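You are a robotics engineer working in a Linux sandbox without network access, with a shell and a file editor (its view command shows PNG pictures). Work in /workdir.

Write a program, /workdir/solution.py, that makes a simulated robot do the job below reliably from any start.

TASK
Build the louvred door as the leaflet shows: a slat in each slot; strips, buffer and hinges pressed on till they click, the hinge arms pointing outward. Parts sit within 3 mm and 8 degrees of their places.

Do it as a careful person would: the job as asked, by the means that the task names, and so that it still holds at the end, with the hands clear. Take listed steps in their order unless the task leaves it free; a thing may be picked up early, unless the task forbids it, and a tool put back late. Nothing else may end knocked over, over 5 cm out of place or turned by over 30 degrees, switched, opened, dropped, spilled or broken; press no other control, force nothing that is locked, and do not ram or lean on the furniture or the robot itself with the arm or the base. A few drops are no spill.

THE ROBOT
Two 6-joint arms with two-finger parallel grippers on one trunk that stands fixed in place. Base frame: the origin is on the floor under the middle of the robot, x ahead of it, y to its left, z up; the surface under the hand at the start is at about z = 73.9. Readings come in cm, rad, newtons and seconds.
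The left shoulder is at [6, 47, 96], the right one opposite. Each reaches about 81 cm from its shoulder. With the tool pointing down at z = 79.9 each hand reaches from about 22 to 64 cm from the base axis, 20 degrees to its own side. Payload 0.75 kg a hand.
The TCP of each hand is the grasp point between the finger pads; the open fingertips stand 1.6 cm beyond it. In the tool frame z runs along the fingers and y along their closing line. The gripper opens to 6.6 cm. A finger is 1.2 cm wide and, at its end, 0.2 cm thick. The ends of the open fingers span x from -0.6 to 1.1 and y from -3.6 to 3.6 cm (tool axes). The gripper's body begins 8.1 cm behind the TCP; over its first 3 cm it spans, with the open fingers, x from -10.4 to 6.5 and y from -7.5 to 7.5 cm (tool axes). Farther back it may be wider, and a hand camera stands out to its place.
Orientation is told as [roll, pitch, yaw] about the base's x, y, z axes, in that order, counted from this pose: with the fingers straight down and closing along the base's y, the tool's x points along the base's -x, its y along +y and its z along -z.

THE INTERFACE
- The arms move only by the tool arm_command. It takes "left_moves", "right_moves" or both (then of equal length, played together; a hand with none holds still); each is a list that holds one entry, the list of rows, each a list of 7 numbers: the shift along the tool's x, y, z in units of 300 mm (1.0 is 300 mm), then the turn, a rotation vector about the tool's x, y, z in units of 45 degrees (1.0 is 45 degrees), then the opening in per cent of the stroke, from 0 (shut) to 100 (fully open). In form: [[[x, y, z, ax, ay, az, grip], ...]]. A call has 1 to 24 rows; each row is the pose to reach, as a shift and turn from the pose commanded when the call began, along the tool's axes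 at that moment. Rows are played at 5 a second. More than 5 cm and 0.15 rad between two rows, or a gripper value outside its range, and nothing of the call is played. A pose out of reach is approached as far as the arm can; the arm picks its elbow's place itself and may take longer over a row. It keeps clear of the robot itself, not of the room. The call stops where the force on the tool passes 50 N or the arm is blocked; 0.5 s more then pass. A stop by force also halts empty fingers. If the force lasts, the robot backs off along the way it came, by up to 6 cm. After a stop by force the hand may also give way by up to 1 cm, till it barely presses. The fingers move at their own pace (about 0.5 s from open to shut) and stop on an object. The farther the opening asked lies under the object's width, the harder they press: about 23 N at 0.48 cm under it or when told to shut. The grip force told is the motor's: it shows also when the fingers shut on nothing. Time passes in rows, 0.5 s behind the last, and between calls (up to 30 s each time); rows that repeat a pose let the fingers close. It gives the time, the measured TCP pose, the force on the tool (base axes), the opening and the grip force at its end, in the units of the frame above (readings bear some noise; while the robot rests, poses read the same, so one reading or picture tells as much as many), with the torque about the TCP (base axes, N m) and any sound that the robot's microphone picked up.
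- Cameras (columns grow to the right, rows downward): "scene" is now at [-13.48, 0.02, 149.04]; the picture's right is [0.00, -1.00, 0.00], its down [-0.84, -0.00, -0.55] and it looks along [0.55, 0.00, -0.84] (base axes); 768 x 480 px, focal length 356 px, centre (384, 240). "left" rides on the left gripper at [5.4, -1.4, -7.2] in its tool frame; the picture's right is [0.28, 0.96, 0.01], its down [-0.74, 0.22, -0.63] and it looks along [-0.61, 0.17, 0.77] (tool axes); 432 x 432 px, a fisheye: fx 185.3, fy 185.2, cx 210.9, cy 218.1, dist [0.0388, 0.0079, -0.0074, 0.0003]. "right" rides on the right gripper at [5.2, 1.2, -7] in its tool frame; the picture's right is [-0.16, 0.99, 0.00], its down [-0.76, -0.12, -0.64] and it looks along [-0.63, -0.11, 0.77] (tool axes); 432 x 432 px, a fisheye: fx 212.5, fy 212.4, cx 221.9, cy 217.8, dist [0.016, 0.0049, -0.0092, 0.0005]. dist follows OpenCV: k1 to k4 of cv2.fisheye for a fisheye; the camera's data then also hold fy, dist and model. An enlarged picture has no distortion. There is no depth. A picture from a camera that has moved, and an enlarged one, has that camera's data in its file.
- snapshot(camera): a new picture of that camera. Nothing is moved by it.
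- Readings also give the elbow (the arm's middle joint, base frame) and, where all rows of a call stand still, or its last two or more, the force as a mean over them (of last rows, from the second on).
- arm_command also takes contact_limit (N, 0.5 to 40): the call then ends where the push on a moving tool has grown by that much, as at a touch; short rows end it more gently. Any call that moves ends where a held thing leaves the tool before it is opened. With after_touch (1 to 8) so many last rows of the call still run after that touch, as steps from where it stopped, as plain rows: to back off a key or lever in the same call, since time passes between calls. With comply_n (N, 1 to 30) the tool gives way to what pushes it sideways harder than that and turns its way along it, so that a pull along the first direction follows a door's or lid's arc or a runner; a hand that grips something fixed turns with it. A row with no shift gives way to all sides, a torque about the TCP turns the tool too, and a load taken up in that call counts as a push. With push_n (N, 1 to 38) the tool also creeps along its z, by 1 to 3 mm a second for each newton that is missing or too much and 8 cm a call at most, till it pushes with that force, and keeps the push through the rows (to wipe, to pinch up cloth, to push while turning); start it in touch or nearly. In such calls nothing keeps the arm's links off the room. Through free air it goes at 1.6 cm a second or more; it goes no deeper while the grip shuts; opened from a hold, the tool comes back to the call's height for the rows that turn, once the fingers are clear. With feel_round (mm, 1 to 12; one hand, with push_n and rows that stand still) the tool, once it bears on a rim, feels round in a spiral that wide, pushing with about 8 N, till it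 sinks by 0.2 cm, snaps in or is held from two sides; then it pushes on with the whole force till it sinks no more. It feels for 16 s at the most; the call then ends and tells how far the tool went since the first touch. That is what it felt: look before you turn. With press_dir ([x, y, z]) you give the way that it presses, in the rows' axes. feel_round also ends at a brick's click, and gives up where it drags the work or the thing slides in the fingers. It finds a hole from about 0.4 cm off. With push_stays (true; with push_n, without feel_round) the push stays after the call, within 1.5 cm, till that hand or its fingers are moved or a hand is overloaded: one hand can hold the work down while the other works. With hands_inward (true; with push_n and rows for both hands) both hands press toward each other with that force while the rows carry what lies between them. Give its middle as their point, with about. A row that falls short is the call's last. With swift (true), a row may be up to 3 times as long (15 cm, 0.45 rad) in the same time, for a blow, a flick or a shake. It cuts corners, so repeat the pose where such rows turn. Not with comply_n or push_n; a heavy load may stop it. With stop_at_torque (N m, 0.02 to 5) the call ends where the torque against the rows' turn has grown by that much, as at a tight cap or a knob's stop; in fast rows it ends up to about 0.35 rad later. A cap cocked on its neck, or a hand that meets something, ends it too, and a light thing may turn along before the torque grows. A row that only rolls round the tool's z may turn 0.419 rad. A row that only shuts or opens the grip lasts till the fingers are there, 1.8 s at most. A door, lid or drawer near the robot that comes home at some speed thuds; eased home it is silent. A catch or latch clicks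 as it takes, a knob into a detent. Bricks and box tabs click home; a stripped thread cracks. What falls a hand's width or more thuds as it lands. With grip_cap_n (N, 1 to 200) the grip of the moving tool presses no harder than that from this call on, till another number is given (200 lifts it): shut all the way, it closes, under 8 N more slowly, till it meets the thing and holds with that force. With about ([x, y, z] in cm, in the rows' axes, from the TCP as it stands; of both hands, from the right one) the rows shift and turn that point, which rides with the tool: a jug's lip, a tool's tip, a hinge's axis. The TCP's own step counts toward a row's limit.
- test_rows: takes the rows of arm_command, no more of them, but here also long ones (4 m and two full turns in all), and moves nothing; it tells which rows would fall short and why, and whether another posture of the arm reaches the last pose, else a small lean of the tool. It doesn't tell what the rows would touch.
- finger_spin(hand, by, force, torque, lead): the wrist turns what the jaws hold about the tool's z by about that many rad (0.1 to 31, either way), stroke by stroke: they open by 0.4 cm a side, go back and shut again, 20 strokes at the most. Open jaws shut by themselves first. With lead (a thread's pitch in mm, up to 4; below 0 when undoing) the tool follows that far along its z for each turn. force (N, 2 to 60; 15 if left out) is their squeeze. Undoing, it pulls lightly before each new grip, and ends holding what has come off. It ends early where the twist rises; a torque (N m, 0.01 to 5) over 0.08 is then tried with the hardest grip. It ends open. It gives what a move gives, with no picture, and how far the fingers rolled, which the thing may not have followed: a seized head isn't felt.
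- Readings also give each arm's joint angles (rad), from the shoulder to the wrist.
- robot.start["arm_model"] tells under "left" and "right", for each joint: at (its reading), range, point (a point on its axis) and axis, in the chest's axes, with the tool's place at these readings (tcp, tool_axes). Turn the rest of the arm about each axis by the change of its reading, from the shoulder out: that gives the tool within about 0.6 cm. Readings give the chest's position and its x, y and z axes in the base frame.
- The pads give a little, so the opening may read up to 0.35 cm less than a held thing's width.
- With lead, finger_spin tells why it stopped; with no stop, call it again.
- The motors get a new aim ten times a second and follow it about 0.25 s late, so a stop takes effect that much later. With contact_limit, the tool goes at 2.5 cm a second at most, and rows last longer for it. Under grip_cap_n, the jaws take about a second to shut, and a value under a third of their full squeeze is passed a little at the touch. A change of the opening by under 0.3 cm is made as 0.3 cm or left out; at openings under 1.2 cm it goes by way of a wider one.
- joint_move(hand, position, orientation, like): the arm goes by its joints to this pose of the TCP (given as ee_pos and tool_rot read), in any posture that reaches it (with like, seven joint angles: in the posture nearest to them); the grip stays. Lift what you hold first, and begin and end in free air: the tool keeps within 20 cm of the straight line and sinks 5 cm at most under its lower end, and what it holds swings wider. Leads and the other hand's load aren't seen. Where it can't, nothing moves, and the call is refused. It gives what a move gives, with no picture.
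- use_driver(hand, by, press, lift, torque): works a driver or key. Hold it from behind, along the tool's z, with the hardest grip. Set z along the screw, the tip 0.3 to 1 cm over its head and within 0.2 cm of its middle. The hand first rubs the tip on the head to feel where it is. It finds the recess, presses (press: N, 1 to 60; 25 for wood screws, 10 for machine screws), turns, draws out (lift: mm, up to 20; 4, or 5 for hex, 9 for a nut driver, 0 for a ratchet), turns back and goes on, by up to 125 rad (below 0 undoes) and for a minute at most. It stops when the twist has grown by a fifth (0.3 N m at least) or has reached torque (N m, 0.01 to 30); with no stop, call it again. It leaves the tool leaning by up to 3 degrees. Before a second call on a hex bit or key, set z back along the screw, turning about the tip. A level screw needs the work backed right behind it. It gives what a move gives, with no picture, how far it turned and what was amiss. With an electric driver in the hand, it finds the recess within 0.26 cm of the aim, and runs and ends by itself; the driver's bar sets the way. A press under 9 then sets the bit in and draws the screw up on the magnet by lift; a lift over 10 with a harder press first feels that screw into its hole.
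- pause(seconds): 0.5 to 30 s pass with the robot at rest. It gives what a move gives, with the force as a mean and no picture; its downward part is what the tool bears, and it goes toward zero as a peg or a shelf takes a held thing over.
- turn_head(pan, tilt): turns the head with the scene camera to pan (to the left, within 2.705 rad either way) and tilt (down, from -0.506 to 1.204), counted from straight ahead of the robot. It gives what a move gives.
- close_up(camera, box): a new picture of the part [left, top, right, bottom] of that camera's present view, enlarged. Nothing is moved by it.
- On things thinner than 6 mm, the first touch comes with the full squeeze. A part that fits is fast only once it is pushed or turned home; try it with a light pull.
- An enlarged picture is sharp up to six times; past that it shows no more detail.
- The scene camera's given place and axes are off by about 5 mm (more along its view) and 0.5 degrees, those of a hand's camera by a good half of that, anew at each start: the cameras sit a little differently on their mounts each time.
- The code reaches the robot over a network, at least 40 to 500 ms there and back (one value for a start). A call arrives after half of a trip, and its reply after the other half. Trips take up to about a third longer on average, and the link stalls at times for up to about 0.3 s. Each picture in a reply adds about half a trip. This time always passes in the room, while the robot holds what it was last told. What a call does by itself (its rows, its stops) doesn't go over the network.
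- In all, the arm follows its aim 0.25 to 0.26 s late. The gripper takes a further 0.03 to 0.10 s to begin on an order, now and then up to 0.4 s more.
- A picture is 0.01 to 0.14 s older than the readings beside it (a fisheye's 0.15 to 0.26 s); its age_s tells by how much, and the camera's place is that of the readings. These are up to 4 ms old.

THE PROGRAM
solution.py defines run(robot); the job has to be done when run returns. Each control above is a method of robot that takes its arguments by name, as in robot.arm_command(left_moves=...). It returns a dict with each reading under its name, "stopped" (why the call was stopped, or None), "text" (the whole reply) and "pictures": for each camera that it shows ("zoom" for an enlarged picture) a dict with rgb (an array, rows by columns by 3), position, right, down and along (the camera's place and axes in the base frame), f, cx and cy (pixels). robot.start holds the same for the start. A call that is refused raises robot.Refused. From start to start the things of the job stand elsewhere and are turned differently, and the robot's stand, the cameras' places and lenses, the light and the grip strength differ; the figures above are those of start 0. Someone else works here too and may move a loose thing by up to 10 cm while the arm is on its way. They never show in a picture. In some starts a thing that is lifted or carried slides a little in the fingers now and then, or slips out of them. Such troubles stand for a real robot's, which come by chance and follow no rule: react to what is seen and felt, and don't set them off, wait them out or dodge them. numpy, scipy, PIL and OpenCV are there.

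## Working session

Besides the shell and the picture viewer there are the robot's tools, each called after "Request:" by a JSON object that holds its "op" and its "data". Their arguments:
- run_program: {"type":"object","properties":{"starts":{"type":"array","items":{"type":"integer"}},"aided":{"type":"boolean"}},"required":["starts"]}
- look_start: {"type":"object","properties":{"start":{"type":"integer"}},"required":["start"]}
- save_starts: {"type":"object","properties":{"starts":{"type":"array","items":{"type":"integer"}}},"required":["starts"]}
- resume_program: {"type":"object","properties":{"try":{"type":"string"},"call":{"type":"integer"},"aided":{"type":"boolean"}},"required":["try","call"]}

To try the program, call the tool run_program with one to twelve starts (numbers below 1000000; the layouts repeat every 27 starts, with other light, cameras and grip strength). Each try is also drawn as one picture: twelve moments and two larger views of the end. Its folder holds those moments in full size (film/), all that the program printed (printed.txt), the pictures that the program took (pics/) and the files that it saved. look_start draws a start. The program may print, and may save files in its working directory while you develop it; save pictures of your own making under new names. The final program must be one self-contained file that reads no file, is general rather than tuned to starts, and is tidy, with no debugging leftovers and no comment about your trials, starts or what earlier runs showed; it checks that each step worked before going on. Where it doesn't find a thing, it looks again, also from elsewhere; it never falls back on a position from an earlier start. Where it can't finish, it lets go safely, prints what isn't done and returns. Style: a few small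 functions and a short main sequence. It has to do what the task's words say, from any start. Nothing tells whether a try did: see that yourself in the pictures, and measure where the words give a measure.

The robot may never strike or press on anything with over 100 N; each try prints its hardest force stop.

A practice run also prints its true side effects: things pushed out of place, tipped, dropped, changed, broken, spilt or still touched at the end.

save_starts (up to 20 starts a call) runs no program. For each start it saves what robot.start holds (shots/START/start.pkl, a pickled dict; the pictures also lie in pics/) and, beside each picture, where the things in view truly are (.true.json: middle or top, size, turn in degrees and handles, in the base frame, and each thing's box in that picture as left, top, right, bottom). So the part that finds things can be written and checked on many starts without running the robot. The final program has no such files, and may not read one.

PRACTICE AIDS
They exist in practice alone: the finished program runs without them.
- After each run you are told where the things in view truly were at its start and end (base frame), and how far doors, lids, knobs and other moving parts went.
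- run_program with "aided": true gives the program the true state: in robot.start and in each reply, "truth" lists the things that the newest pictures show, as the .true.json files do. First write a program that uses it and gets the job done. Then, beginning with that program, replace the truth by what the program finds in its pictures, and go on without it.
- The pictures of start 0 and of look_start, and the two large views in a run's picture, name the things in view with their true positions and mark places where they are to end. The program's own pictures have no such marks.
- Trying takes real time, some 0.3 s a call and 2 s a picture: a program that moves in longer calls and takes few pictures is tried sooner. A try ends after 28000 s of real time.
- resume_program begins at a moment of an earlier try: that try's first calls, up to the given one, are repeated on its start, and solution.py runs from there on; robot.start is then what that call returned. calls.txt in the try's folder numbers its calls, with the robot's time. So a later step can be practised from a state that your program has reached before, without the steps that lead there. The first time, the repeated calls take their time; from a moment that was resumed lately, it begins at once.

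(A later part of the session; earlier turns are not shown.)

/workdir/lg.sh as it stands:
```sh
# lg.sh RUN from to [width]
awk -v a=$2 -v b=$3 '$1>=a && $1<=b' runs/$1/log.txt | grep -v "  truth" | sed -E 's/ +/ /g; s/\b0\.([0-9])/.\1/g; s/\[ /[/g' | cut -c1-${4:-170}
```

```bash
cd /workdir; sh lg.sh 031_start31 472 527 150 | grep -v "err\|frame\|holder\|find [shb][tiu]"; echo; sh lg.sh 031_start32 58 80 150 | grep "room\|FAIL\|look\|frame"; grep "make room" runs/031_start32/log.txt | cut -c1-120 | head -8; sh lg.sh 031_start32 1040 1120 150 | grep -v "err\|frame\|holder\|find [shb][tiu]\|pick [lr]"
```

```text
 472 DROP slat [26.232 40.029 81.61 ]
 474 FAILED dropped
 478 NOW [([26.4, 39.2, 77.2], 119.0, 180)]
 484 find racked slat 2 ['*79', '76', '73', '50', '35'] [24.1 42.2 77.2]
 484 find [] 3 []
 491 find slat 1 ['*50', '4'] [26.8 39.8 76.1]
 491 find slat 1 ['*77', '73', '73', '73'] [26.8 39.6 77.1]
 491 pick left w3.1 at [.2 2.4 0. ] z[1. -.3 -0. ] x[-.3 -1. -0. ] 11.81 0 [0. 0. 0.]
 496 look pick [.85] 108/130 81/91 w82 like .88 [-.06 -.04 .02 .03 -0. -0. ]
 501 closed 2.99 3.1
 505 look lifted [.89] 109/126 87/94 w85 like .88 [-.06 0. .06 -.03 .01 -.01]
 505 bring inf 9.0 0
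 505 swap w0.6 at [0. 2.4 .8] z[0. 0. -1.] x[-0. -1. -0.]
 514 look meet [.89] 113/130 89/99 35/36 w85 like .23 [.02 .01 .11 -.01 -.05 0. ]
 518 closed .47 .6
 525 look taken [.87] 108/125 53/57 30/35 w84 like .28 [.05 .01 -0. 0. 0. 0. ]
 525 FAILED the left arm has no free way
 526 FAILED the left arm has no free way
 527 FAILED the left arm has no free way

 58 frame [.32, .32, .36, .89] .94
 58 make room inf [inf inf 5. 2. 2. inf inf 39. 3. 2. 2. 2. 7. inf]
 63 look pick [.16] 92/400 68/608 w12 like .11 [-0. -.01 .05 .01 0. 0. ]
 63 FAILED the frame is not where it should be
 72 frame [.3, .32, .37, .92] .94
 77 look pick [.94] 93/98 58/60 w87 like .85 [.03 .02 -.01 -.01 -0. -0. ]
  58 make room inf [inf inf  5.  2.  2. inf inf 39.  3.  2.  2.  2.  7. inf]
1015 make room 20.42 [21. 21. 20. 21. 21. 21. 21. 21.]
1047 make room 23.82 [23. 22. 24. 22. 22. 25. 25.]
1068 make room 18.51 [18. 18. 19. 19. 19. 19.]
1110 make room 18.1 [18. 18. 18. 18. 18.]
1151 make room 18.05 [19. 19. 19. 21. 18.]
1188 make room 18.75 [19. 18. 18. 21. 18.]
1209 make room 18.32 [19. 19. 19. 18. 18. 18. 19. 19.]
1047 make room 23.82 [23. 22. 24. 22. 22. 25. 25.]
1052 look pick [.81] 56/68 16/19 w76 like .77 [.09 -.03 -.07 0. 0. -0. ]
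1057 closed 2.62 2.7
1061 look lifted [.86] 61/68 0/0 w70 like .51 [.13 -.03 .16 -.01 -0. .01]
1061 bring inf 19.72 0
1068 make room 18.51 [18. 18. 19. 19. 19. 19.]
1073 look pick [.77] 65/88 54/67 w74 like 1.0 [.03 -.32 .04 0. -0. -.02]
1078 closed 1.38 1.5
1082 look lifted [.8] 52/65 22/25 w74 like .53 [-0. .01 .02 -0. -.01 -0. ]
1082 bring inf 23.15 -1
1094 look pick [.81] 58/71 55/67 w80 like 1.0 [.05 -.21 -.16 .01 -0. -0. ]
1099 closed 1.38 1.5
1103 look lifted [.79] 43/55 17/20 w74 like .81 [-.19 -.01 -.07 0. .02 -.01]
1103 bring inf 23.15 -1
1110 make room 18.1 [18. 18. 18. 18. 18.]
1115 look pick [.62] 50/86 48/71 w55 like .5 [-.26 .54 -.25 -.01 -.01 .06]
1120 closed 1.34 1.5
```

```bash
cd /workdir && F='frame \[\|holder\|find \[\|find strip\|find buffer 3\|find hinge 4\|witness\|racked'; sh lg.sh 031_start27 311 385 140 | grep -v "$F"; grep TEXT runs/031_*/log.txt | grep -v snap | cut -c6-170; echo;  sh lg.sh 031_start32 802 875 140 | grep -v "$F"; echo; sh lg.sh 031_start30 1440 1475 140 | grep -v "$F"
```

```text
 311 DROP slat [43.14 -7.37 81.699]
 313 FAILED dropped
 317 NOW [([45.3, -3.1, 76.0], 120.0, 17)]
 331 find slat 1 ['15']
 331 find slat 1 ['*80', '35', '30'] [45.4 -3.1 76.1]
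 331 pick left w3.3 at [.2 -2.6 0. ] z[1. .3 -0. ] x[.3 -1. -0. ] 9.27 0 [0. 0. 0.]
 338 look pick [.92] 115/123 48/52 w89 like .99 [.15 .12 -.07 -0. .01 0. ]
 342 FAILED something is in the left hand's way
 361 find slat 1 ['*83'] [45.4 -3.2 76.1]
 361 find slat 1 ['*84', '83', '44', '43'] [45.3 -3.2 76.1]
 361 pick right w3.3 at [.2 -2.6 0. ] z[1. .3 -0. ] x[.3 -1. -0. ] 12.34 0 [0. 0. 0.]
 366 look pick [.92] 118/125 51/56 w87 like .97 [-.04 -.01 .01 -.01 0. -0. ]
 370 err 0 [-.006 .077 .181 -.003 -.002 -.001] .9
 371 closed 3.19 3.3
 375 look lifted [.83] 107/128 34/41 w77 like .9 [-.17 .01 .06 .01 -.01 -.01]
 375 bring inf 8.6 0
 375 swap w0.6 at [0. -5.2 .8] z[0. .3 -1. ] x[-0. -1. -.3]
 384 look meet [.83] 87/114 107/129 76/81 w75 like .81 [.18 -0. -.12 0. -0. -.01]
031_start27/log.txt: 951    TEXT ['stopped in row 3 (right hand): the force on the tool passed its limit at 51 N (the readings are from after the stop); the commande
031_start27/log.txt:1195    TEXT ['heard: thud'] ['heard']
031_start30/log.txt: 297    TEXT ['heard: thud'] ['heard']
031_start34/log.txt: 970    TEXT ['heard: thud, thud'] ['heard']
031_start38/log.txt: 496    TEXT ['heard: thud'] ['heard']
031_start38/log.txt:1166    TEXT ['heard: thud'] ['heard']

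 802 DROP hinge [48.283 -23.39 80.072]
 804 FAILED dropped
 808 NOW [([49.5, -23.0, 76.7], -85.0, 0), ([51.0, -31.9, 76.2], 137.0, 0)]
 821 find hinge 1 ['*72', '72', '72', '35'] [48.1 -23.3 75.9]
 821 pick right w5.1 at [0. 1.8 2.1] z[-.7 0. -.7] x[-.7 -0. .7] 7.52 0 [0. 0. 0.]
 827 look pick [.71] 114/173 154/205 w66 like 1.0 [.09 -.04 -.12 0. 0. 0. ]
 831 err 0 [-.064 -.062 -.038 .001 -0. .002] 1.62
 832 closed 4.99 5.1
 836 look lifted [.73] 128/170 148/205 w72 like .9 [-.01 -.03 .08 -0. .01 -0. ]
 836 bring 4.19 14.54 0
 843 err 2.74 [-.186 -.045 .081 -.002 -.005 -.001] .82
 848 look hover [.68, .68] 112/176 131/170 0/8 w38 | 322/376 200/219 69/93 w74 like .64 [.02 -.01 -.06 -.01 -.01 -0. ] [-0. .01 -.01 -0. -0.
 848 misfit 2.69 .11 [.028 -.059 2.618 .014 -.017 -.011]
 850 err 1.74 [-.118 -.005 .027 .001 -.002 -.003] .87
 855 look hover [.7, .7] 109/165 132/170 0/5 w46 | 308/359 201/216 64/85 w75 like .51 [-.02 -.01 .06 -.01 -.01 -.01] [0. -.02 -.01 0. -0. 0.
 855 misfit 1.61 .12 [.098 -.029 1.586 .005 .002 .004]
 856 err 1.29 [.319 -.072 -.328 0. .006 .001] .87
 857 rel .9 [-.166 -.013 1.329 -.005 .003 -.002] [-15.3 -15. 4.3]
 858 rel .5 [-.121 -.062 .956 -.006 .004 -.004] [-8.7 -7.1 6.8]
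 859 rel .1 [-.231 -.079 1.005 -.006 .011 -.004] [-10.3 -10.3 9. ]
 864 look in [.69, .69] 92/147 132/170 0/6 w43 | 311/360 194/210 64/84 w76 like .51 [-0. -.02 0. -.01 0. -0. ] [.02 -.01 -0. 0. -0. 0. ]
 864 misfit 1.07 .3 [-.27 -.049 1.036 -.006 .014 -.007]
 866 err 2.74 [.157 .097 .006 -.002 .002 .006] .86
 871 look hover [.66, .66] 104/175 130/170 0/11 w33 | 325/383 202/216 75/96 w77 like .6 [.03 -.01 -.07 -0. -.01 -0. ] [.01 .03 -.01 -0. -0. 
 871 misfit 2.85 .08 [-.041 .052 2.834 -.005 -.003 -.006]
 873 FAILED something is in the right hand's way

1449 find hinge 1 ['39', '35', '34', '31']
1449 find hinge 1 ['*52', '37', '36'] [35.9 21.3 77.4]
1449 pick left w1.5 at [0. 0. 2.1] z[0. .9 -.5] x[-0. .5 .9] 18.51 0 [0. 0. 0.]
1450 pick left w2.8 at [-14.1 0. -.5] z[0. 0. -1.] x[-0. -1. -0.] .43 0 [0. 0. 0.]
1450 pick right w2.8 at [14.1 0. -.5] z[0. .3 -1. ] x[-0. 1. .3] 1.16 0 [0. 0. 0.]
1450 pick left w1.5 at [0. 0. 2.1] z[0. .9 -.5] x[-0. .5 .9] 14.98 0 [0. 0. 0.]
1450 make room 18.51 [15.]
1450 pick left w1.5 at [0. 0. 2.1] z[0. .9 -.5] x[-0. .5 .9] 18.51 0 [0. 0. 0.]
1455 look pick [.67] 76/121 133/188 w58 like .68 [.17 -.08 -.14 -.04 -.03 -.06]
1458 FAILED something is in the left hand's way
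1467 find hinge 3 ['44', '43', '41', '40', '40', '40']
1474 find hinge 1 ['*59', '52', '50', '43'] [36.7 19.7 77.3]
1474 find hinge 1 ['*61', '60', '57', '31'] [36.7 19.7 77.3]
1474 pick left w2.4 at [0. 0. -.6] z[0. 0. 1.] x[-1. 0. 0.] 7.66 0 [0. 0. 0.]
```

```bash
cd /workdir && F='frame \[\|holder\|find \[\|find strip [34]\|find buffer 3\|find hinge 4\|witness\|racked\|err\|rel\|hover\|misfit'; sh lg.sh 031_start30 1022 1160 140 | grep -v "$F"; echo; sh lg.sh 031_start38 715 732 160 | grep -v "frame \["; echo; sh lg.sh 031_start38 1165 1256 140 | grep -v "$F" | grep -v "pick [lr]"
```

```text
1022 DROP strip [36.054 -7.574 80.397]
1024 FAILED dropped
1030 NOW [([35.7, -7.8, 79.8], -30.0, 0), ([32.1, -27.4, 75.7], -21.0, 0)]
1043 find strip 1 ['29']
1043 find strip 1 ['*68', '55', '53'] [36.1 -7.6 79. ]
1043 pick right w1.4 at [0. 0. 1.] z[0. 0. -1.] x[-0. -1. -0.] 1.28 0 [0. 0. 0.]
1049 look pick [.81] 188/232 148/182 w78 like .92 [-.07 -.02 .17 -.01 0. -0. ]
1054 closed 1.22 1.4
1058 look lifted [.72] 132/188 120/159 w70 like .64 [.03 .06 .03 0. -0. -0. ]
1058 bring .66 8.67 0
1088 look in [.62, .62] 162/307 117/192 136/165 w53 | 278/452 73/84 241/278 w61 like .33 [.01 .03 .12 -.02 0. -.01] [.02 .05 0. -0. 0. 0. ]
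1088 press 7.6 8.51 False [0. 0. 0.]
1089 press 15.96 10.67 False [-.019 -.024 -.099]
1090 press 22.8 21.49 False [-.024 -.032 -.152]
1091 press 27.74 25.95 False [-.024 -.032 -.152]
1092 TEXT ['heard: snap'] ['heard']
1092 press 31.54 28.77 True [.018 -.14 -.303]
1095 ===== strip 9
1107 find strip 1 ['*64', '62', '60', '60'] [30.1 -26.3 76.2]
1107 pick right w1.4 at [0. 2.3 1. ] z[0. 0. 1.] x[-0. 1. 0.] 7.93 0 [0. 0. 0.]
1113 look pick [.45] 79/169 25/61 w45 like .47 [-.11 .17 -.16 .01 .02 0. ]
1113 FAILED the strip is not where it should be
1130 find strip 1 ['*70', '70', '67', '65'] [40.3 -30.1 74.9]
1130 pick right w1.4 at [0. 2.3 1.1] z[0. -.7 -.7] x[-0. -.7 .7] 7.75 0 [0. 0. 0.]
1131 FAILED the right arm has no free way
1148 find strip 1 ['*73', '73', '64', '58'] [40.4 -30.2 74.8]
1148 pick right w1.4 at [0. -2.3 1.1] z[0. .7 -.7] x[-0. -.7 -.7] 8.0 0 [0. 0. 0.]
1155 look pick [.81] 157/196 89/105 w79 like .67 [-.13 .04 .17 -.01 .01 -0. ]
1160 closed 1.38 1.4

 715 look seated [.94] 38/40 57/61 36/38 w70 | 356/406 152/170 150/167 w87 like .32 [-0. -.07 -.07 .01 0. -0. ] [0. -.02 -.01 -0. 0. 0. ]
 715 misfit .07 .08 [.074 .012 -.021 .001 .008 -.002]
 715 ===== strip 8
 726 find strip 1 ['*75', '72', '71', '71'] [44.3 -19.1 73.4]
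 726 pick right w1.5 at [0. 0. 1.1] z[0. 0. -1.] x[-0. -1. -0.] 1.53 0 [0. 0. 0.]
 731 look pick [.52] 125/183 92/231 w18 like .41 [-.14 1.07 -.02 -0. 0. .01]
 731 FAILED the strip is not where it should be

1165 DROP buffer [32.267 -5.228 94.714]
1166 TEXT ['heard: thud'] ['heard']
1167 FAILED dropped
1172 NOW [([37.9, 2.5, 74.2], 113.0, 91)]
1185 find buffer 1 ['10']
1185 find buffer 1 ['*37', '34', '32'] [37.5 2.4 74.3]
1186 make room 43.45 [48. 40. 41. 31. 41. 44. 45. 45. 40. 38. 36.]
1192 look pick [.87] 123/138 380/435 w81 like .66 [-.01 -.01 .01 0. 0. -0. ]
1199 closed 2.96 3.0
1217 look pick [.41] 20/46 0/0 w46 like .36 [-.01 .24 -.04 0. -0. .01]
1217 FAILED the buffer is not where it should be
1234 find buffer 1 ['10']
1234 find buffer 1 ['*52', '49', '25'] [37.1 4.4 74.1]
1236 make room 49.95 [51. 55. 51. 49. 56.]
1242 look pick [.61] 32/53 26/41 w60 like .85 [.01 -.02 -.01 0. -0. -.01]
1250 closed 1.74 1.6
1254 look lifted [.35, .44] 33/73 0/0 w48 like .51 [-.14 -.01 .1 -0. .01 0. ]
1254 FAILED the buffer is not where it should be
```

```bash
cd /workdir && ls && wc -l src/*.py
```

```text
__pycache__
arm_obs.pkl
bak
build.py
bundle.py
crop.py
dev.py
e1.py
e2.py
e3.py
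e4.py
e5.py
e6.py
e7.py
e8.py
ed.py
exp_app.py
exp_base.py
exp_cal.py
exp_press.py
exp_slats.py
final.py
hard10.pkl
hard17.pkl
lg.sh
mont.py
o1
o1.png
o2
pics
runs
shots
slips.py
sol_dev.py
sol_drop.py
solution.py
src
st.py
start0
t1.py
t10.py
t11.py
t12.py
t13.py
t13.sh
t14.py
t15.py
t16.py
t17.py
t18.py
t19.py
t2.py
t20.py
t21.py
t22.py
t23.py
t24.py
t25.py
t26.py
t27.py
t28.py
t29.py
t3.py
t30.py
t31.py
t32.py
t33.py
t34.py
t35.py
t36.py
t37.py
t38.py
t39.py
t4.py
t40.py
t41.py
t5.py
t6.py
t7.py
t8.py
t9.py
v
v.png
   86 src/a_geom.py
  326 src/b_vision.py
   97 src/c_shapes.py
  165 src/d_arm.py
  254 src/e_cell.py
  165 src/f_plan.py
  336 src/g_find.py
  366 src/h_skills.py
   61 src/z_main.py
 1856 total
```

```bash
cd /workdir && cat src/d_arm.py src/e_cell.py
```

```text
# ---------------------------------------------------------------- the arms

UPPER_ARM, FOREARM, HAND, ELBOW_BEND, STROKE = 30.594, 30.0, 19.97, 0.1965, 6.6
AXES = (Z, Y, Y, Z, Y, Z)
JOINT_RANGE = np.array([(-3.0, -1.8, 0.4, -3.03, 0.15, -3.03), (3.0, 1.22, 3.0, 3.03, 2.2, 3.03)])
JOINT_OFFSET = np.array([0.018, 0.008, 0.01, 0.045, 0.028, 0.028])
DEAD_BAND = np.array([0.0015, 0.011, 0.0055, 0.0015, 0.0015, 0.0015])
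SAG = np.array([0, 0.02, 0.006, 0, 0, 0])
STIFFNESS = 100 * np.array([70, 235, 250, 55, 85, 10])
HAND_PLAY = np.repeat([0.08, 0.004], 3)


class Controls:
    """Calls the robot's controls, and counts the clicks that are heard meanwhile."""

    def __init__(self, robot):
        self.robot, self.start, self.clicks = robot, robot.start, 0

    def call(self, control, **arguments):
        try:
            reply = getattr(self.robot, control)(**arguments)
        except self.robot.Refused as refusal:
            raise Failed(f"{control} was refused: {refusal}") from None
        self.clicks += any(word in str(reply.get("heard")) for word in ("snap", "click"))
        return reply

    def snapshot(self, camera):
        return self.call("snapshot", camera=camera)["pictures"][camera]


class Arm:
    """One arm. Its joint angles q are the true ones: the readings plus the offsets found for them."""

    def __init__(self, robot, name):
        self.robot, self.name, self.side = robot, name, 1 if name == "left" else -1
        self.shoulder = np.add(robot.start["chest position"], robot.start["arm_model"][name]["point"][1])
        self.offset, self.way, self.trim, self.opening = np.zeros(6), np.zeros(6), np.eye(4), STROKE
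        self.note(robot.start)
        self.command, self.benches = self.read, []
        self.mount = inv(self.hand) @ View(robot.start["pictures"][name]).told

    def note(self, reply):
        self.reply, self.width = reply, reply[self.name + "_width"]
        self.read = np.delete(reply[self.name + "_joint angles"], 2) * [-self.side, 1, 1, -self.side, 1, -self.side]

    @property
    def q(self):
        return self.read + self.offset

    @property
    def hand(self):
        return self.fk(self.q) @ self.trim

    pose = hand

    def links(self, q):
        """The poses at the six joints and at the TCP."""
        T, poses = pose(self.shoulder), []
        for axis, angle, length in zip(AXES, q + [0, ELBOW_BEND, -ELBOW_BEND, 0, 0, 0],
                                       (0, UPPER_ARM, FOREARM, 0, 0, HAND)):
            poses.append(T @ turn(axis * angle))
            T = poses[-1] @ shift(z=length)
        return np.array(poses + [T])

    def fk(self, q):
        return self.links(q)[-1]

    def ik(self, T):
        """Joint angles for one hand pose or many; out of reach, the elbow comes out stretched."""
        T = T @ inv(self.trim)
        wrist = T[..., :3, 3] - HAND * T[..., :3, 2] - self.shoulder
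        elbow = np.arccos(np.clip((size(wrist) ** 2 - UPPER_ARM ** 2 - FOREARM ** 2) / (2 * UPPER_ARM * FOREARM), -1, 1))
        pan = np.arctan2(wrist[..., 1], wrist[..., 0])
        lift = np.arccos(unit(wrist)[..., 2]) - np.arctan2(np.sin(elbow), UPPER_ARM / FOREARM + np.cos(elbow))
        forearm = Rotation.from_euler("ZY", np.c_[pan.ravel(), (lift + elbow).ravel()]).as_matrix()
        M = forearm.reshape(*pan.shape, 3, 3).mT @ T[..., :3, :3]
        return np.stack([pan, lift - ELBOW_BEND, elbow + ELBOW_BEND, np.arctan2(M[..., 1, 2], M[..., 0, 2]),
                         np.arccos(M[..., 2, 2].clip(-1, 1)), np.arctan2(M[..., 2, 1], -M[..., 2, 0])], -1)

    def margin(self, T):
        """How far the joints stay from their limits at these hand poses."""
        read = self.ik(T) - self.offset
        return np.minimum(read - JOINT_RANGE[0], JOINT_RANGE[1] - read).min(-1)

    def send(self, commands, pace=1.0):
        """Plays joint commands as rows."""
        poses = [self.fk(self.command)]
        for a, b in zip([self.command] + commands, commands):
            for count in itertools.count(1):
                steps = [self.fk(q) for q in np.linspace(a, b, count + 1)]
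                strides = np.array([twist(inv(u) @ v) for u, v in zip(steps, steps[1:])])
                if size(strides[:, :3]).max() < 4.8 * pace and size(strides[:, 3:]).max() < 0.14 * pace:
                    break
            poses += steps[1:]
        for first in range(0, len(poses) - 1, 20):
            rows = [[*(twist(inv(poses[first]) @ T) / np.repeat([30, 45 * DEG], 3)).tolist(), 100 * self.opening / STROKE]
                    for T in poses[first + 1:first + 21]]
            self.note(self.robot.call("arm_command", **{self.name + "_moves": [rows]}))
            trace(self)
            if self.reply["stopped"]:
                self.command = self.read - SAG
                raise Failed(f"the {self.name} arm stopped: {self.reply['stopped']}")
            if "out of reach" in self.reply["text"]:
                raise Short(f"the {self.name} arm falls short")
        self.command = commands[-1]

    def play(self, path, pace=1.0, free=True):
        """Goes through joint angles, leading each joint by its dead band. A free move ends without contact."""
        commands, before = [], self.read
        for a, b in zip([self.q, *path], path):
            way = np.where(np.abs(b - a) > 0.002, np.sign(b - a), self.way)
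            if np.any(way != self.way):
                commands.append(([self.command] + commands)[-1] + (way - self.way) * DEAD_BAND)
            commands.append(b - self.offset - SAG + way * DEAD_BAND)
            self.way = way
        try:
            self.send(commands + commands[-1:], pace)
        except Short:
            free = True
        if free:
            stuck = np.abs(self.read - before) < 0.0015
            self.way = np.where(stuck, ((self.command - self.read + SAG) / DEAD_BAND).clip(-1, 1), self.way)
            self.command = self.read - SAG + self.way * DEAD_BAND

    def slide(self, goal, free=True):
        """Moves the hand along a straight line; the shorter that is, the slower."""
        step = twist(inv(self.hand) @ goal)
        shares = np.linspace(0, 1, int(size(step[:3]) / 2) + 2)[1:]
        path = self.ik(np.array([self.hand @ untwist(step * k) for k in shares]))
        self.play(list(path), np.clip(size(step[:3]) / 10, 0.09, 0.25), free)

    def strain(self, q, point):
        """How far each joint has to be commanded beyond q, for each newton that presses a point straight down."""
        links = self.links(q)[:6]
        return np.einsum("ni,nij,nj->n", np.cross(point - links[:, :3, 3], -Z), links[:, :3, :3], AXES) / STIFFNESS

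    def press(self, point, most):
        """Presses a point straight down, harder and harder, till there is a click."""
        rest, clicks, first, strain = self.command, self.robot.clicks, self.hand[:3, 3], self.strain(self.q, point)
        with contextlib.suppress(Failed):
            with contextlib.suppress(Short):
                for force in most * np.array([0.2, 0.42, 0.6, 0.73, 0.83, 0.92, 1]):
                    felt = size(self.reply.get(self.name + "_mean force", self.reply[self.name + "_contact_force"]))
                    log("   press", force, felt, self.robot.clicks > clicks, self.hand[:3, 3] - first)
                    if self.robot.clicks > clicks or felt > 45 or size(self.hand[:3, 3] - first) > 1.2:
                        break
                    self.send([rest + force * strain] * 3)
            self.send([rest])

    def grip(self, opening):
        """Sets the fingers; where the jolt of their touch stops them, they are told once more."""
        self.opening = float(np.clip(opening, 0, STROKE))
        try:
            self.send([self.command] * 3)
        except Failed:
            self.send([self.command] * 3)

    def view(self):
        self.note(self.robot.call("pause", seconds=0.5))
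        view = View(self.robot.snapshot(self.name))
        self.benches += [view.bench] * (len(self.benches) < 7)
        view.eye, view.arm, view.bench = self.hand @ self.mount, self, np.median(self.benches, 0)
        return view


# ---------------------------------------------------------------- what is where

TABLE_HEIGHT = 73.9
WORK_AREA = np.array([(17, -66), (82, 66)])
SCENE_CAMERA_ERROR = np.array([0.5, 0.5, 0.9, 0.009, 0.009, 0.009])
MOUNT_ERROR = np.array([0.4, 0.4, 0.2, 0.005, 0.005, 0.005])
FRAME_PLAY = np.array([0.2, 0.2, 0.05, 0.002, 0.002, 0.01])
TOOL_DOWN = turn(Y * np.pi)


class Thing:
    """A shape somewhere: its place is in the base frame, or in that of its holder (an arm or the door frame)."""

    def __init__(self, name, shape, place):
        self.name, self.shape, self.bulk, self.place = name, shape, shape.scaled(1, False), place
        self.kind = self.holder = self.grasp = self.width = None
        self.doubtful = False

    @property
    def pose(self):
        return self.holder.pose @ self.place if self.holder else self.place

    @property
    def skin(self):
        return apply(self.pose, self.shape.skin)

    def taken(self, arm, grasp, width):
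        self.name, self.holder, self.place, self.grasp, self.width = self.kind.name, arm, inv(grasp), grasp, width

    def nudged(self, step):
        """Its place after a step about its origin (base axes), or about the pinch point (tool axes) if held."""
        pivot = PINCH if self.holder else self.place[:3, 3]
        return pose(pivot) @ step @ pose(-pivot) @ self.place


def scene_of(things):
    return [(thing.bulk, thing.pose) for thing in things]


class Cell:
    """The robot and all that it knows of the bench."""

    def __init__(self, robot):
        self.robot = Controls(robot)
        self.arms = [Arm(self.robot, "left"), Arm(self.robot, "right")]
        self.scale, self.table, self.camera_fix = 1.0, TABLE_HEIGHT, np.eye(4)
        self.overview, self.frame, self.kinds, self.parts, self.fixtures = None, None, {}, [], []
        self.leads, self.mishaps = [], 0
        trunk = Shape(1).box((-40, 18), (-65, 65), (77, 84.3))
        for arm in self.arms:
            trunk.box((-12, 15), arm.shoulder[1] + np.array([-9, 9]), (84, 99))
        self.trunk = Thing("trunk", trunk, pose())

    def other(self, arm):
        return self.arms[arm is self.arms[0]]

    def things(self):
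        return [self.trunk] + [self.frame] * bool(self.frame) + self.parts + self.fixtures

    def held_by(self, *holders):
        return [part for part in self.parts if part.holder in holders]

    def bodies(self, *arms):
        """The grippers, then the links."""
        return ([(gripper_shape(round(arm.width, 1)), arm.hand) for arm in arms]
                + [(LINK, T) for arm in arms for T in arm.links(arm.q)[1:3]])

    def hand_view(self, arm):
        view = arm.view()
        view.bodies = self.bodies(*self.arms)
        return view

    def close_up(self, left, top, width):
        box = [round(v) for v in (left, top, left + width, top + width / 1.6)]
        return self.robot.call("close_up", camera="scene", box=box)["pictures"]["zoom"]

    def scene_view(self, picture):
        view = View(picture)
        view.eye, view.bodies = self.camera_fix @ view.told, self.bodies(*self.arms)
        view.bench = (self.overview or view).bench
        return view

    def zoom(self, points):
        """An enlarged scene picture that holds these points."""
        uv = self.overview.pixels(points)
        half = np.array([1.6, 1]) * np.clip((np.ptp(uv, axis=0) / [1.6, 1]).max() / 2 + 4, 40, 240)
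        middle = np.clip((uv.min(0) + uv.max(0)) / 2, half, self.overview.size - half)
        return self.scene_view(self.close_up(*middle - half, 2 * half[0]))

    def panorama(self):
        """The whole work area, put together from enlarged scene pictures."""
        uv = self.overview.pixels(rectangle(*WORK_AREA.T, self.table))
        width = 8 * min(np.ceil(np.ptp(uv[:, 0]) / 24), self.overview.size[0] // 24)
        whole = np.array([3 * width, 2 * width / 1.6])
        left, top = np.round(np.clip((uv.min(0) + uv.max(0) - whole) / 2 - [0, 25], 0, self.overview.size - whole))
        tiles = [[self.close_up(left + i * width, top + j * width / 1.6, width) for i in range(3)] for j in range(2)]
        return self.scene_view({**tiles[0][0], "rgb": np.vstack([np.hstack([t["rgb"] for t in row]) for row in tiles])})

    def fit(self, loose, views, live=True):
        """A fit of the loose things, each with its sigma. Live views show the hands as they are now, and fit them too."""
        def scenes(x):
            steps = [untwist(v) for v in x.reshape(-1, 6)]
            hands = {arm: T @ step for (arm, T), step in zip(wrists.items(), steps[len(loose):])}
            world = [(thing.shape, hands.get(thing.holder, np.eye(4)) @ thing.nudged(step))
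                     for thing, step in zip(loose, steps)]
            world += [(gripper_shape(round(arm.width, 1)), T) for arm, T in hands.items()] + still
            backs = [inv(hands[view.arm] @ view.arm.mount if view.arm in hands else view.eye) for view in views]
            return [[(shape, back @ T) for shape, T in world + view.bodies[len(hands):]] for view, back in zip(views, backs)]

        wrists = {arm: arm.fk(arm.q) for arm in self.arms if live}
        still = scene_of(thing for thing in self.things() if thing not in loose)
        return Fit(views, scenes, np.concatenate([*loose.values()] + [HAND_PLAY] * len(wrists)))

    def accept(self, loose, fit):
        steps = [untwist(v) for v in fit.x.reshape(-1, 6)]
        for thing, step in zip(loose, steps):
            thing.place = thing.nudged(step)
        for arm, step in zip(self.arms, steps[len(loose):]):
            arm.trim = step

    def varied(self, costs):
        """Costs with a share of chance that grows with each mishap, so that another way is tried."""
        return costs + RANDOM.exponential(2 * self.mishaps, np.shape(costs)[-1])

    def room(self, arm, shape, poses, but=()):
        """The room that a shape moved by this arm has at each of these poses."""
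        others = scene_of(thing for thing in self.things() if thing.holder is not arm and thing not in but)
        points = apply(poses, shape.skin)
        least = points[..., 2].min(1) - min([self.table] + [thing.skin[:, 2].min() for thing in but])
        for other, T in others + self.bodies(self.other(arm)):
            corners = apply(T, other.skin)
            near = np.maximum(points.min(1) - corners.max(0), corners.min(0) - points.max(1)).max(1) < least.clip(0, 8)
            if near.any():
                least[near] = np.minimum(least[near], gap(other, shape, inv(T) @ poses[near]))
        return least

    def hand_room(self, arm, hands):
        """The same for the gripper as it is, with what it holds, and for the forearm."""
        forearms = np.array([arm.links(q)[2] for q in arm.ik(hands)]).reshape(-1, 4, 4)
        moved = [(gripper_shape(round(arm.width, 1)), hands), (LINK, forearms)]
        moved += [(part.bulk, hands @ part.place) for part in self.held_by(arm)]
        return np.min([self.room(arm, shape, poses) for shape, poses in moved], 0)


def travel(cell, arm, goal):
    """Takes the hand to a pose on a way through free air, by detours where it needs them."""
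    def raised(q, by):
        return np.clip(q + np.array([0, -1, 0.3, 0, 0.5, 0]) * by, *(JOINT_RANGE + arm.offset + [[0.03], [-0.03]]))

    def lack(path):
        legs = [np.linspace(a, b, int(np.abs(b - a).max() / 0.07) + 2) for a, b in zip([start] + path, path)]
        hands = np.array([arm.fk(q) for q in np.concatenate(legs)])
        room = cell.hand_room(arm, hands)
        wanted = [room[i] - 0.3 + 0.2 * size(hands[:, :3, 3] - hands[i, :3, 3]) for i in (0, -1)]
        return max(0, np.max(np.min(wanted, 0).clip(None, 4) - room))

    start, end = arm.q, arm.ik(goal)
    ways = [[end]] + [[raised(start, a), raised(end, b), end] for a, b in ((0, 0.15), (0.15, 0), (0.15, 0.15), (0.3, 0.3))]
    for _ in range(30):
        middle = raised((start + end) / 2 + RANDOM.normal(0, 0.3, 6), 0.3)
        ways.append([raised(start, RANDOM.uniform(0, 0.2)), middle, raised(end, RANDOM.uniform(0, 0.2)), end])
    tried = []
    for path in ways:
        tried.append(lack(path))
        if tried[-1] == 0:
            break
    if min(tried) > 1.5:
        raise Failed(f"the {arm.name} arm has no free way")
    arm.play(ways[np.argmin(tried)])


def park(cell, *arms):
    for arm in arms:
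        goal = shift(24, 54 * arm.side, 110) @ TOOL_DOWN
        if size(arm.ik(goal) - arm.q) > 0.2:
            travel(cell, arm, goal)


def vantages(cell, arm, point, distance, tilt=0.35, count=300):
    """Hand poses in free air from which the hand's camera sees a point."""
    hands = []
    for _ in range(count):
        R = turn([*RANDOM.normal(0, tilt, 2), 0]) @ turn(Z * RANDOM.uniform(-np.pi, np.pi)) @ TOOL_DOWN
        ray = unit(np.array([RANDOM.uniform(-0.45, 0), RANDOM.uniform(-0.3, 0.3), 1]))
        hands.append(pose(point) @ R @ pose(-arm.mount[:3, 3] - ray * distance * RANDOM.uniform(1, 1.5)))
    hands = np.array(hands)
    hands = hands[arm.margin(hands) > 0.12]
    return hands[cell.hand_room(arm, hands) > 5]


def tour(cell, arm):
    """Pictures of the frame from postures that differ much, and the joint angles of each."""
    hands, views, postures = vantages(cell, arm, cell.frame.pose[:3, 3] + 6 * arm.side * Y, 20), [], []
    for _ in range(min(6, len(hands))):
        apart = np.min([size(arm.ik(hands) - q) for q in postures] + [np.full(len(hands), 1.3)], 0)
        travel(cell, arm, hands[np.argmax(apart - 0.2 * size(arm.ik(hands) - arm.q))])
        views.append(arm.view())
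        postures.append(arm.read)
    park(cell, arm)
    return views, postures


def find_mount(arm, views):
    """Finds how the hand's camera sits, from the outline of the open fingers."""
    def fit_from(first):
        return Fit(views, lambda x: [[(fingers, inv(first @ untwist(x)))]] * len(views), MOUNT_ERROR).search().refine()

    fingers, firsts = gripper_shape(STROKE, False), [arm.mount @ shift(z=z) for z in np.linspace(-1.6, 1.6, 9)]
    fit, first = max(((fit_from(first), first) for first in firsts), key=lambda pair: pair[0].match(0))
    log("mount", fit.match(0), twist(inv(arm.mount) @ first @ untwist(fit.x)))
    arm.mount = first @ untwist(fit.x)


def calibrate(cell):
    """Finds the joints' offsets, the scene camera's true place and the kit's size from views of the frame."""
    def frame_at(x):
        return pose(x[18:21]) @ cell.frame.place @ turn(Z * x[21]) @ scaling(cell.scale + x[22])

    def camera_fix(x):
        return cell.overview.told @ untwist(x[12:18]) @ inv(cell.overview.told)

    def learn(view, read=None):
        def scenes(step):
            x, arm = mean + step[:23], view.arm
            if not arm:
                return [[(FRAME, inv(camera_fix(x) @ view.told) @ frame_at(x))]]
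            hand = arm.fk(read + x[6 * cell.arms.index(arm):][:6]) @ untwist(step[23:])
            return [[(FRAME, inv(hand @ arm.mount) @ frame_at(x)), (gripper_shape(STROKE), inv(arm.mount))]]

        fit = Fit([view], scenes, block_diag(spread, np.diag(HAND_PLAY ** 2))).search().refine()
        log("learn", view.arm and view.arm.name, fit.match(0), len(fit.hits))
        if fit.match(0) > 0.55:
            mean[:], spread[:] = mean + fit.x[:23], fit.spread[:23, :23]
        return fit.match(0)

    mean = np.zeros(23)
    spread = np.diag(np.r_[JOINT_OFFSET, JOINT_OFFSET, SCENE_CAMERA_ERROR, 1.5, 1.2, 1.2, 0.015, 0.025] ** 2)
    before = learn(cell.zoom(cell.frame.skin))
    tours = [tour(cell, arm) for arm in cell.arms]
    if learn(cell.zoom(cell.frame.skin)) < max(0.55, 0.85 * before):
        raise Failed("the door frame has been moved")
    for arm, (views, postures) in zip(cell.arms, tours):
        find_mount(arm, views[::2])
        if sum(learn(*shot) > 0.55 for shot in zip(views, postures)) < 4:
            raise Failed(f"the {arm.name} camera does not make out the door frame")
    cell.arms[0].offset, cell.arms[1].offset = mean[:6], mean[6:12]
    cell.camera_fix, place = camera_fix(mean), frame_at(mean)
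    cell.overview.eye = cell.camera_fix @ cell.overview.told
    cell.scale += mean[22]
    cell.frame = Thing("frame", FRAME.scaled(cell.scale), place @ scaling(1 / cell.scale))
    cell.table = place[2, 3] - FRAME_HEIGHT * cell.scale
    log("calibrated", mean, cell.scale, cell.table, twist(cell.frame.place))
```

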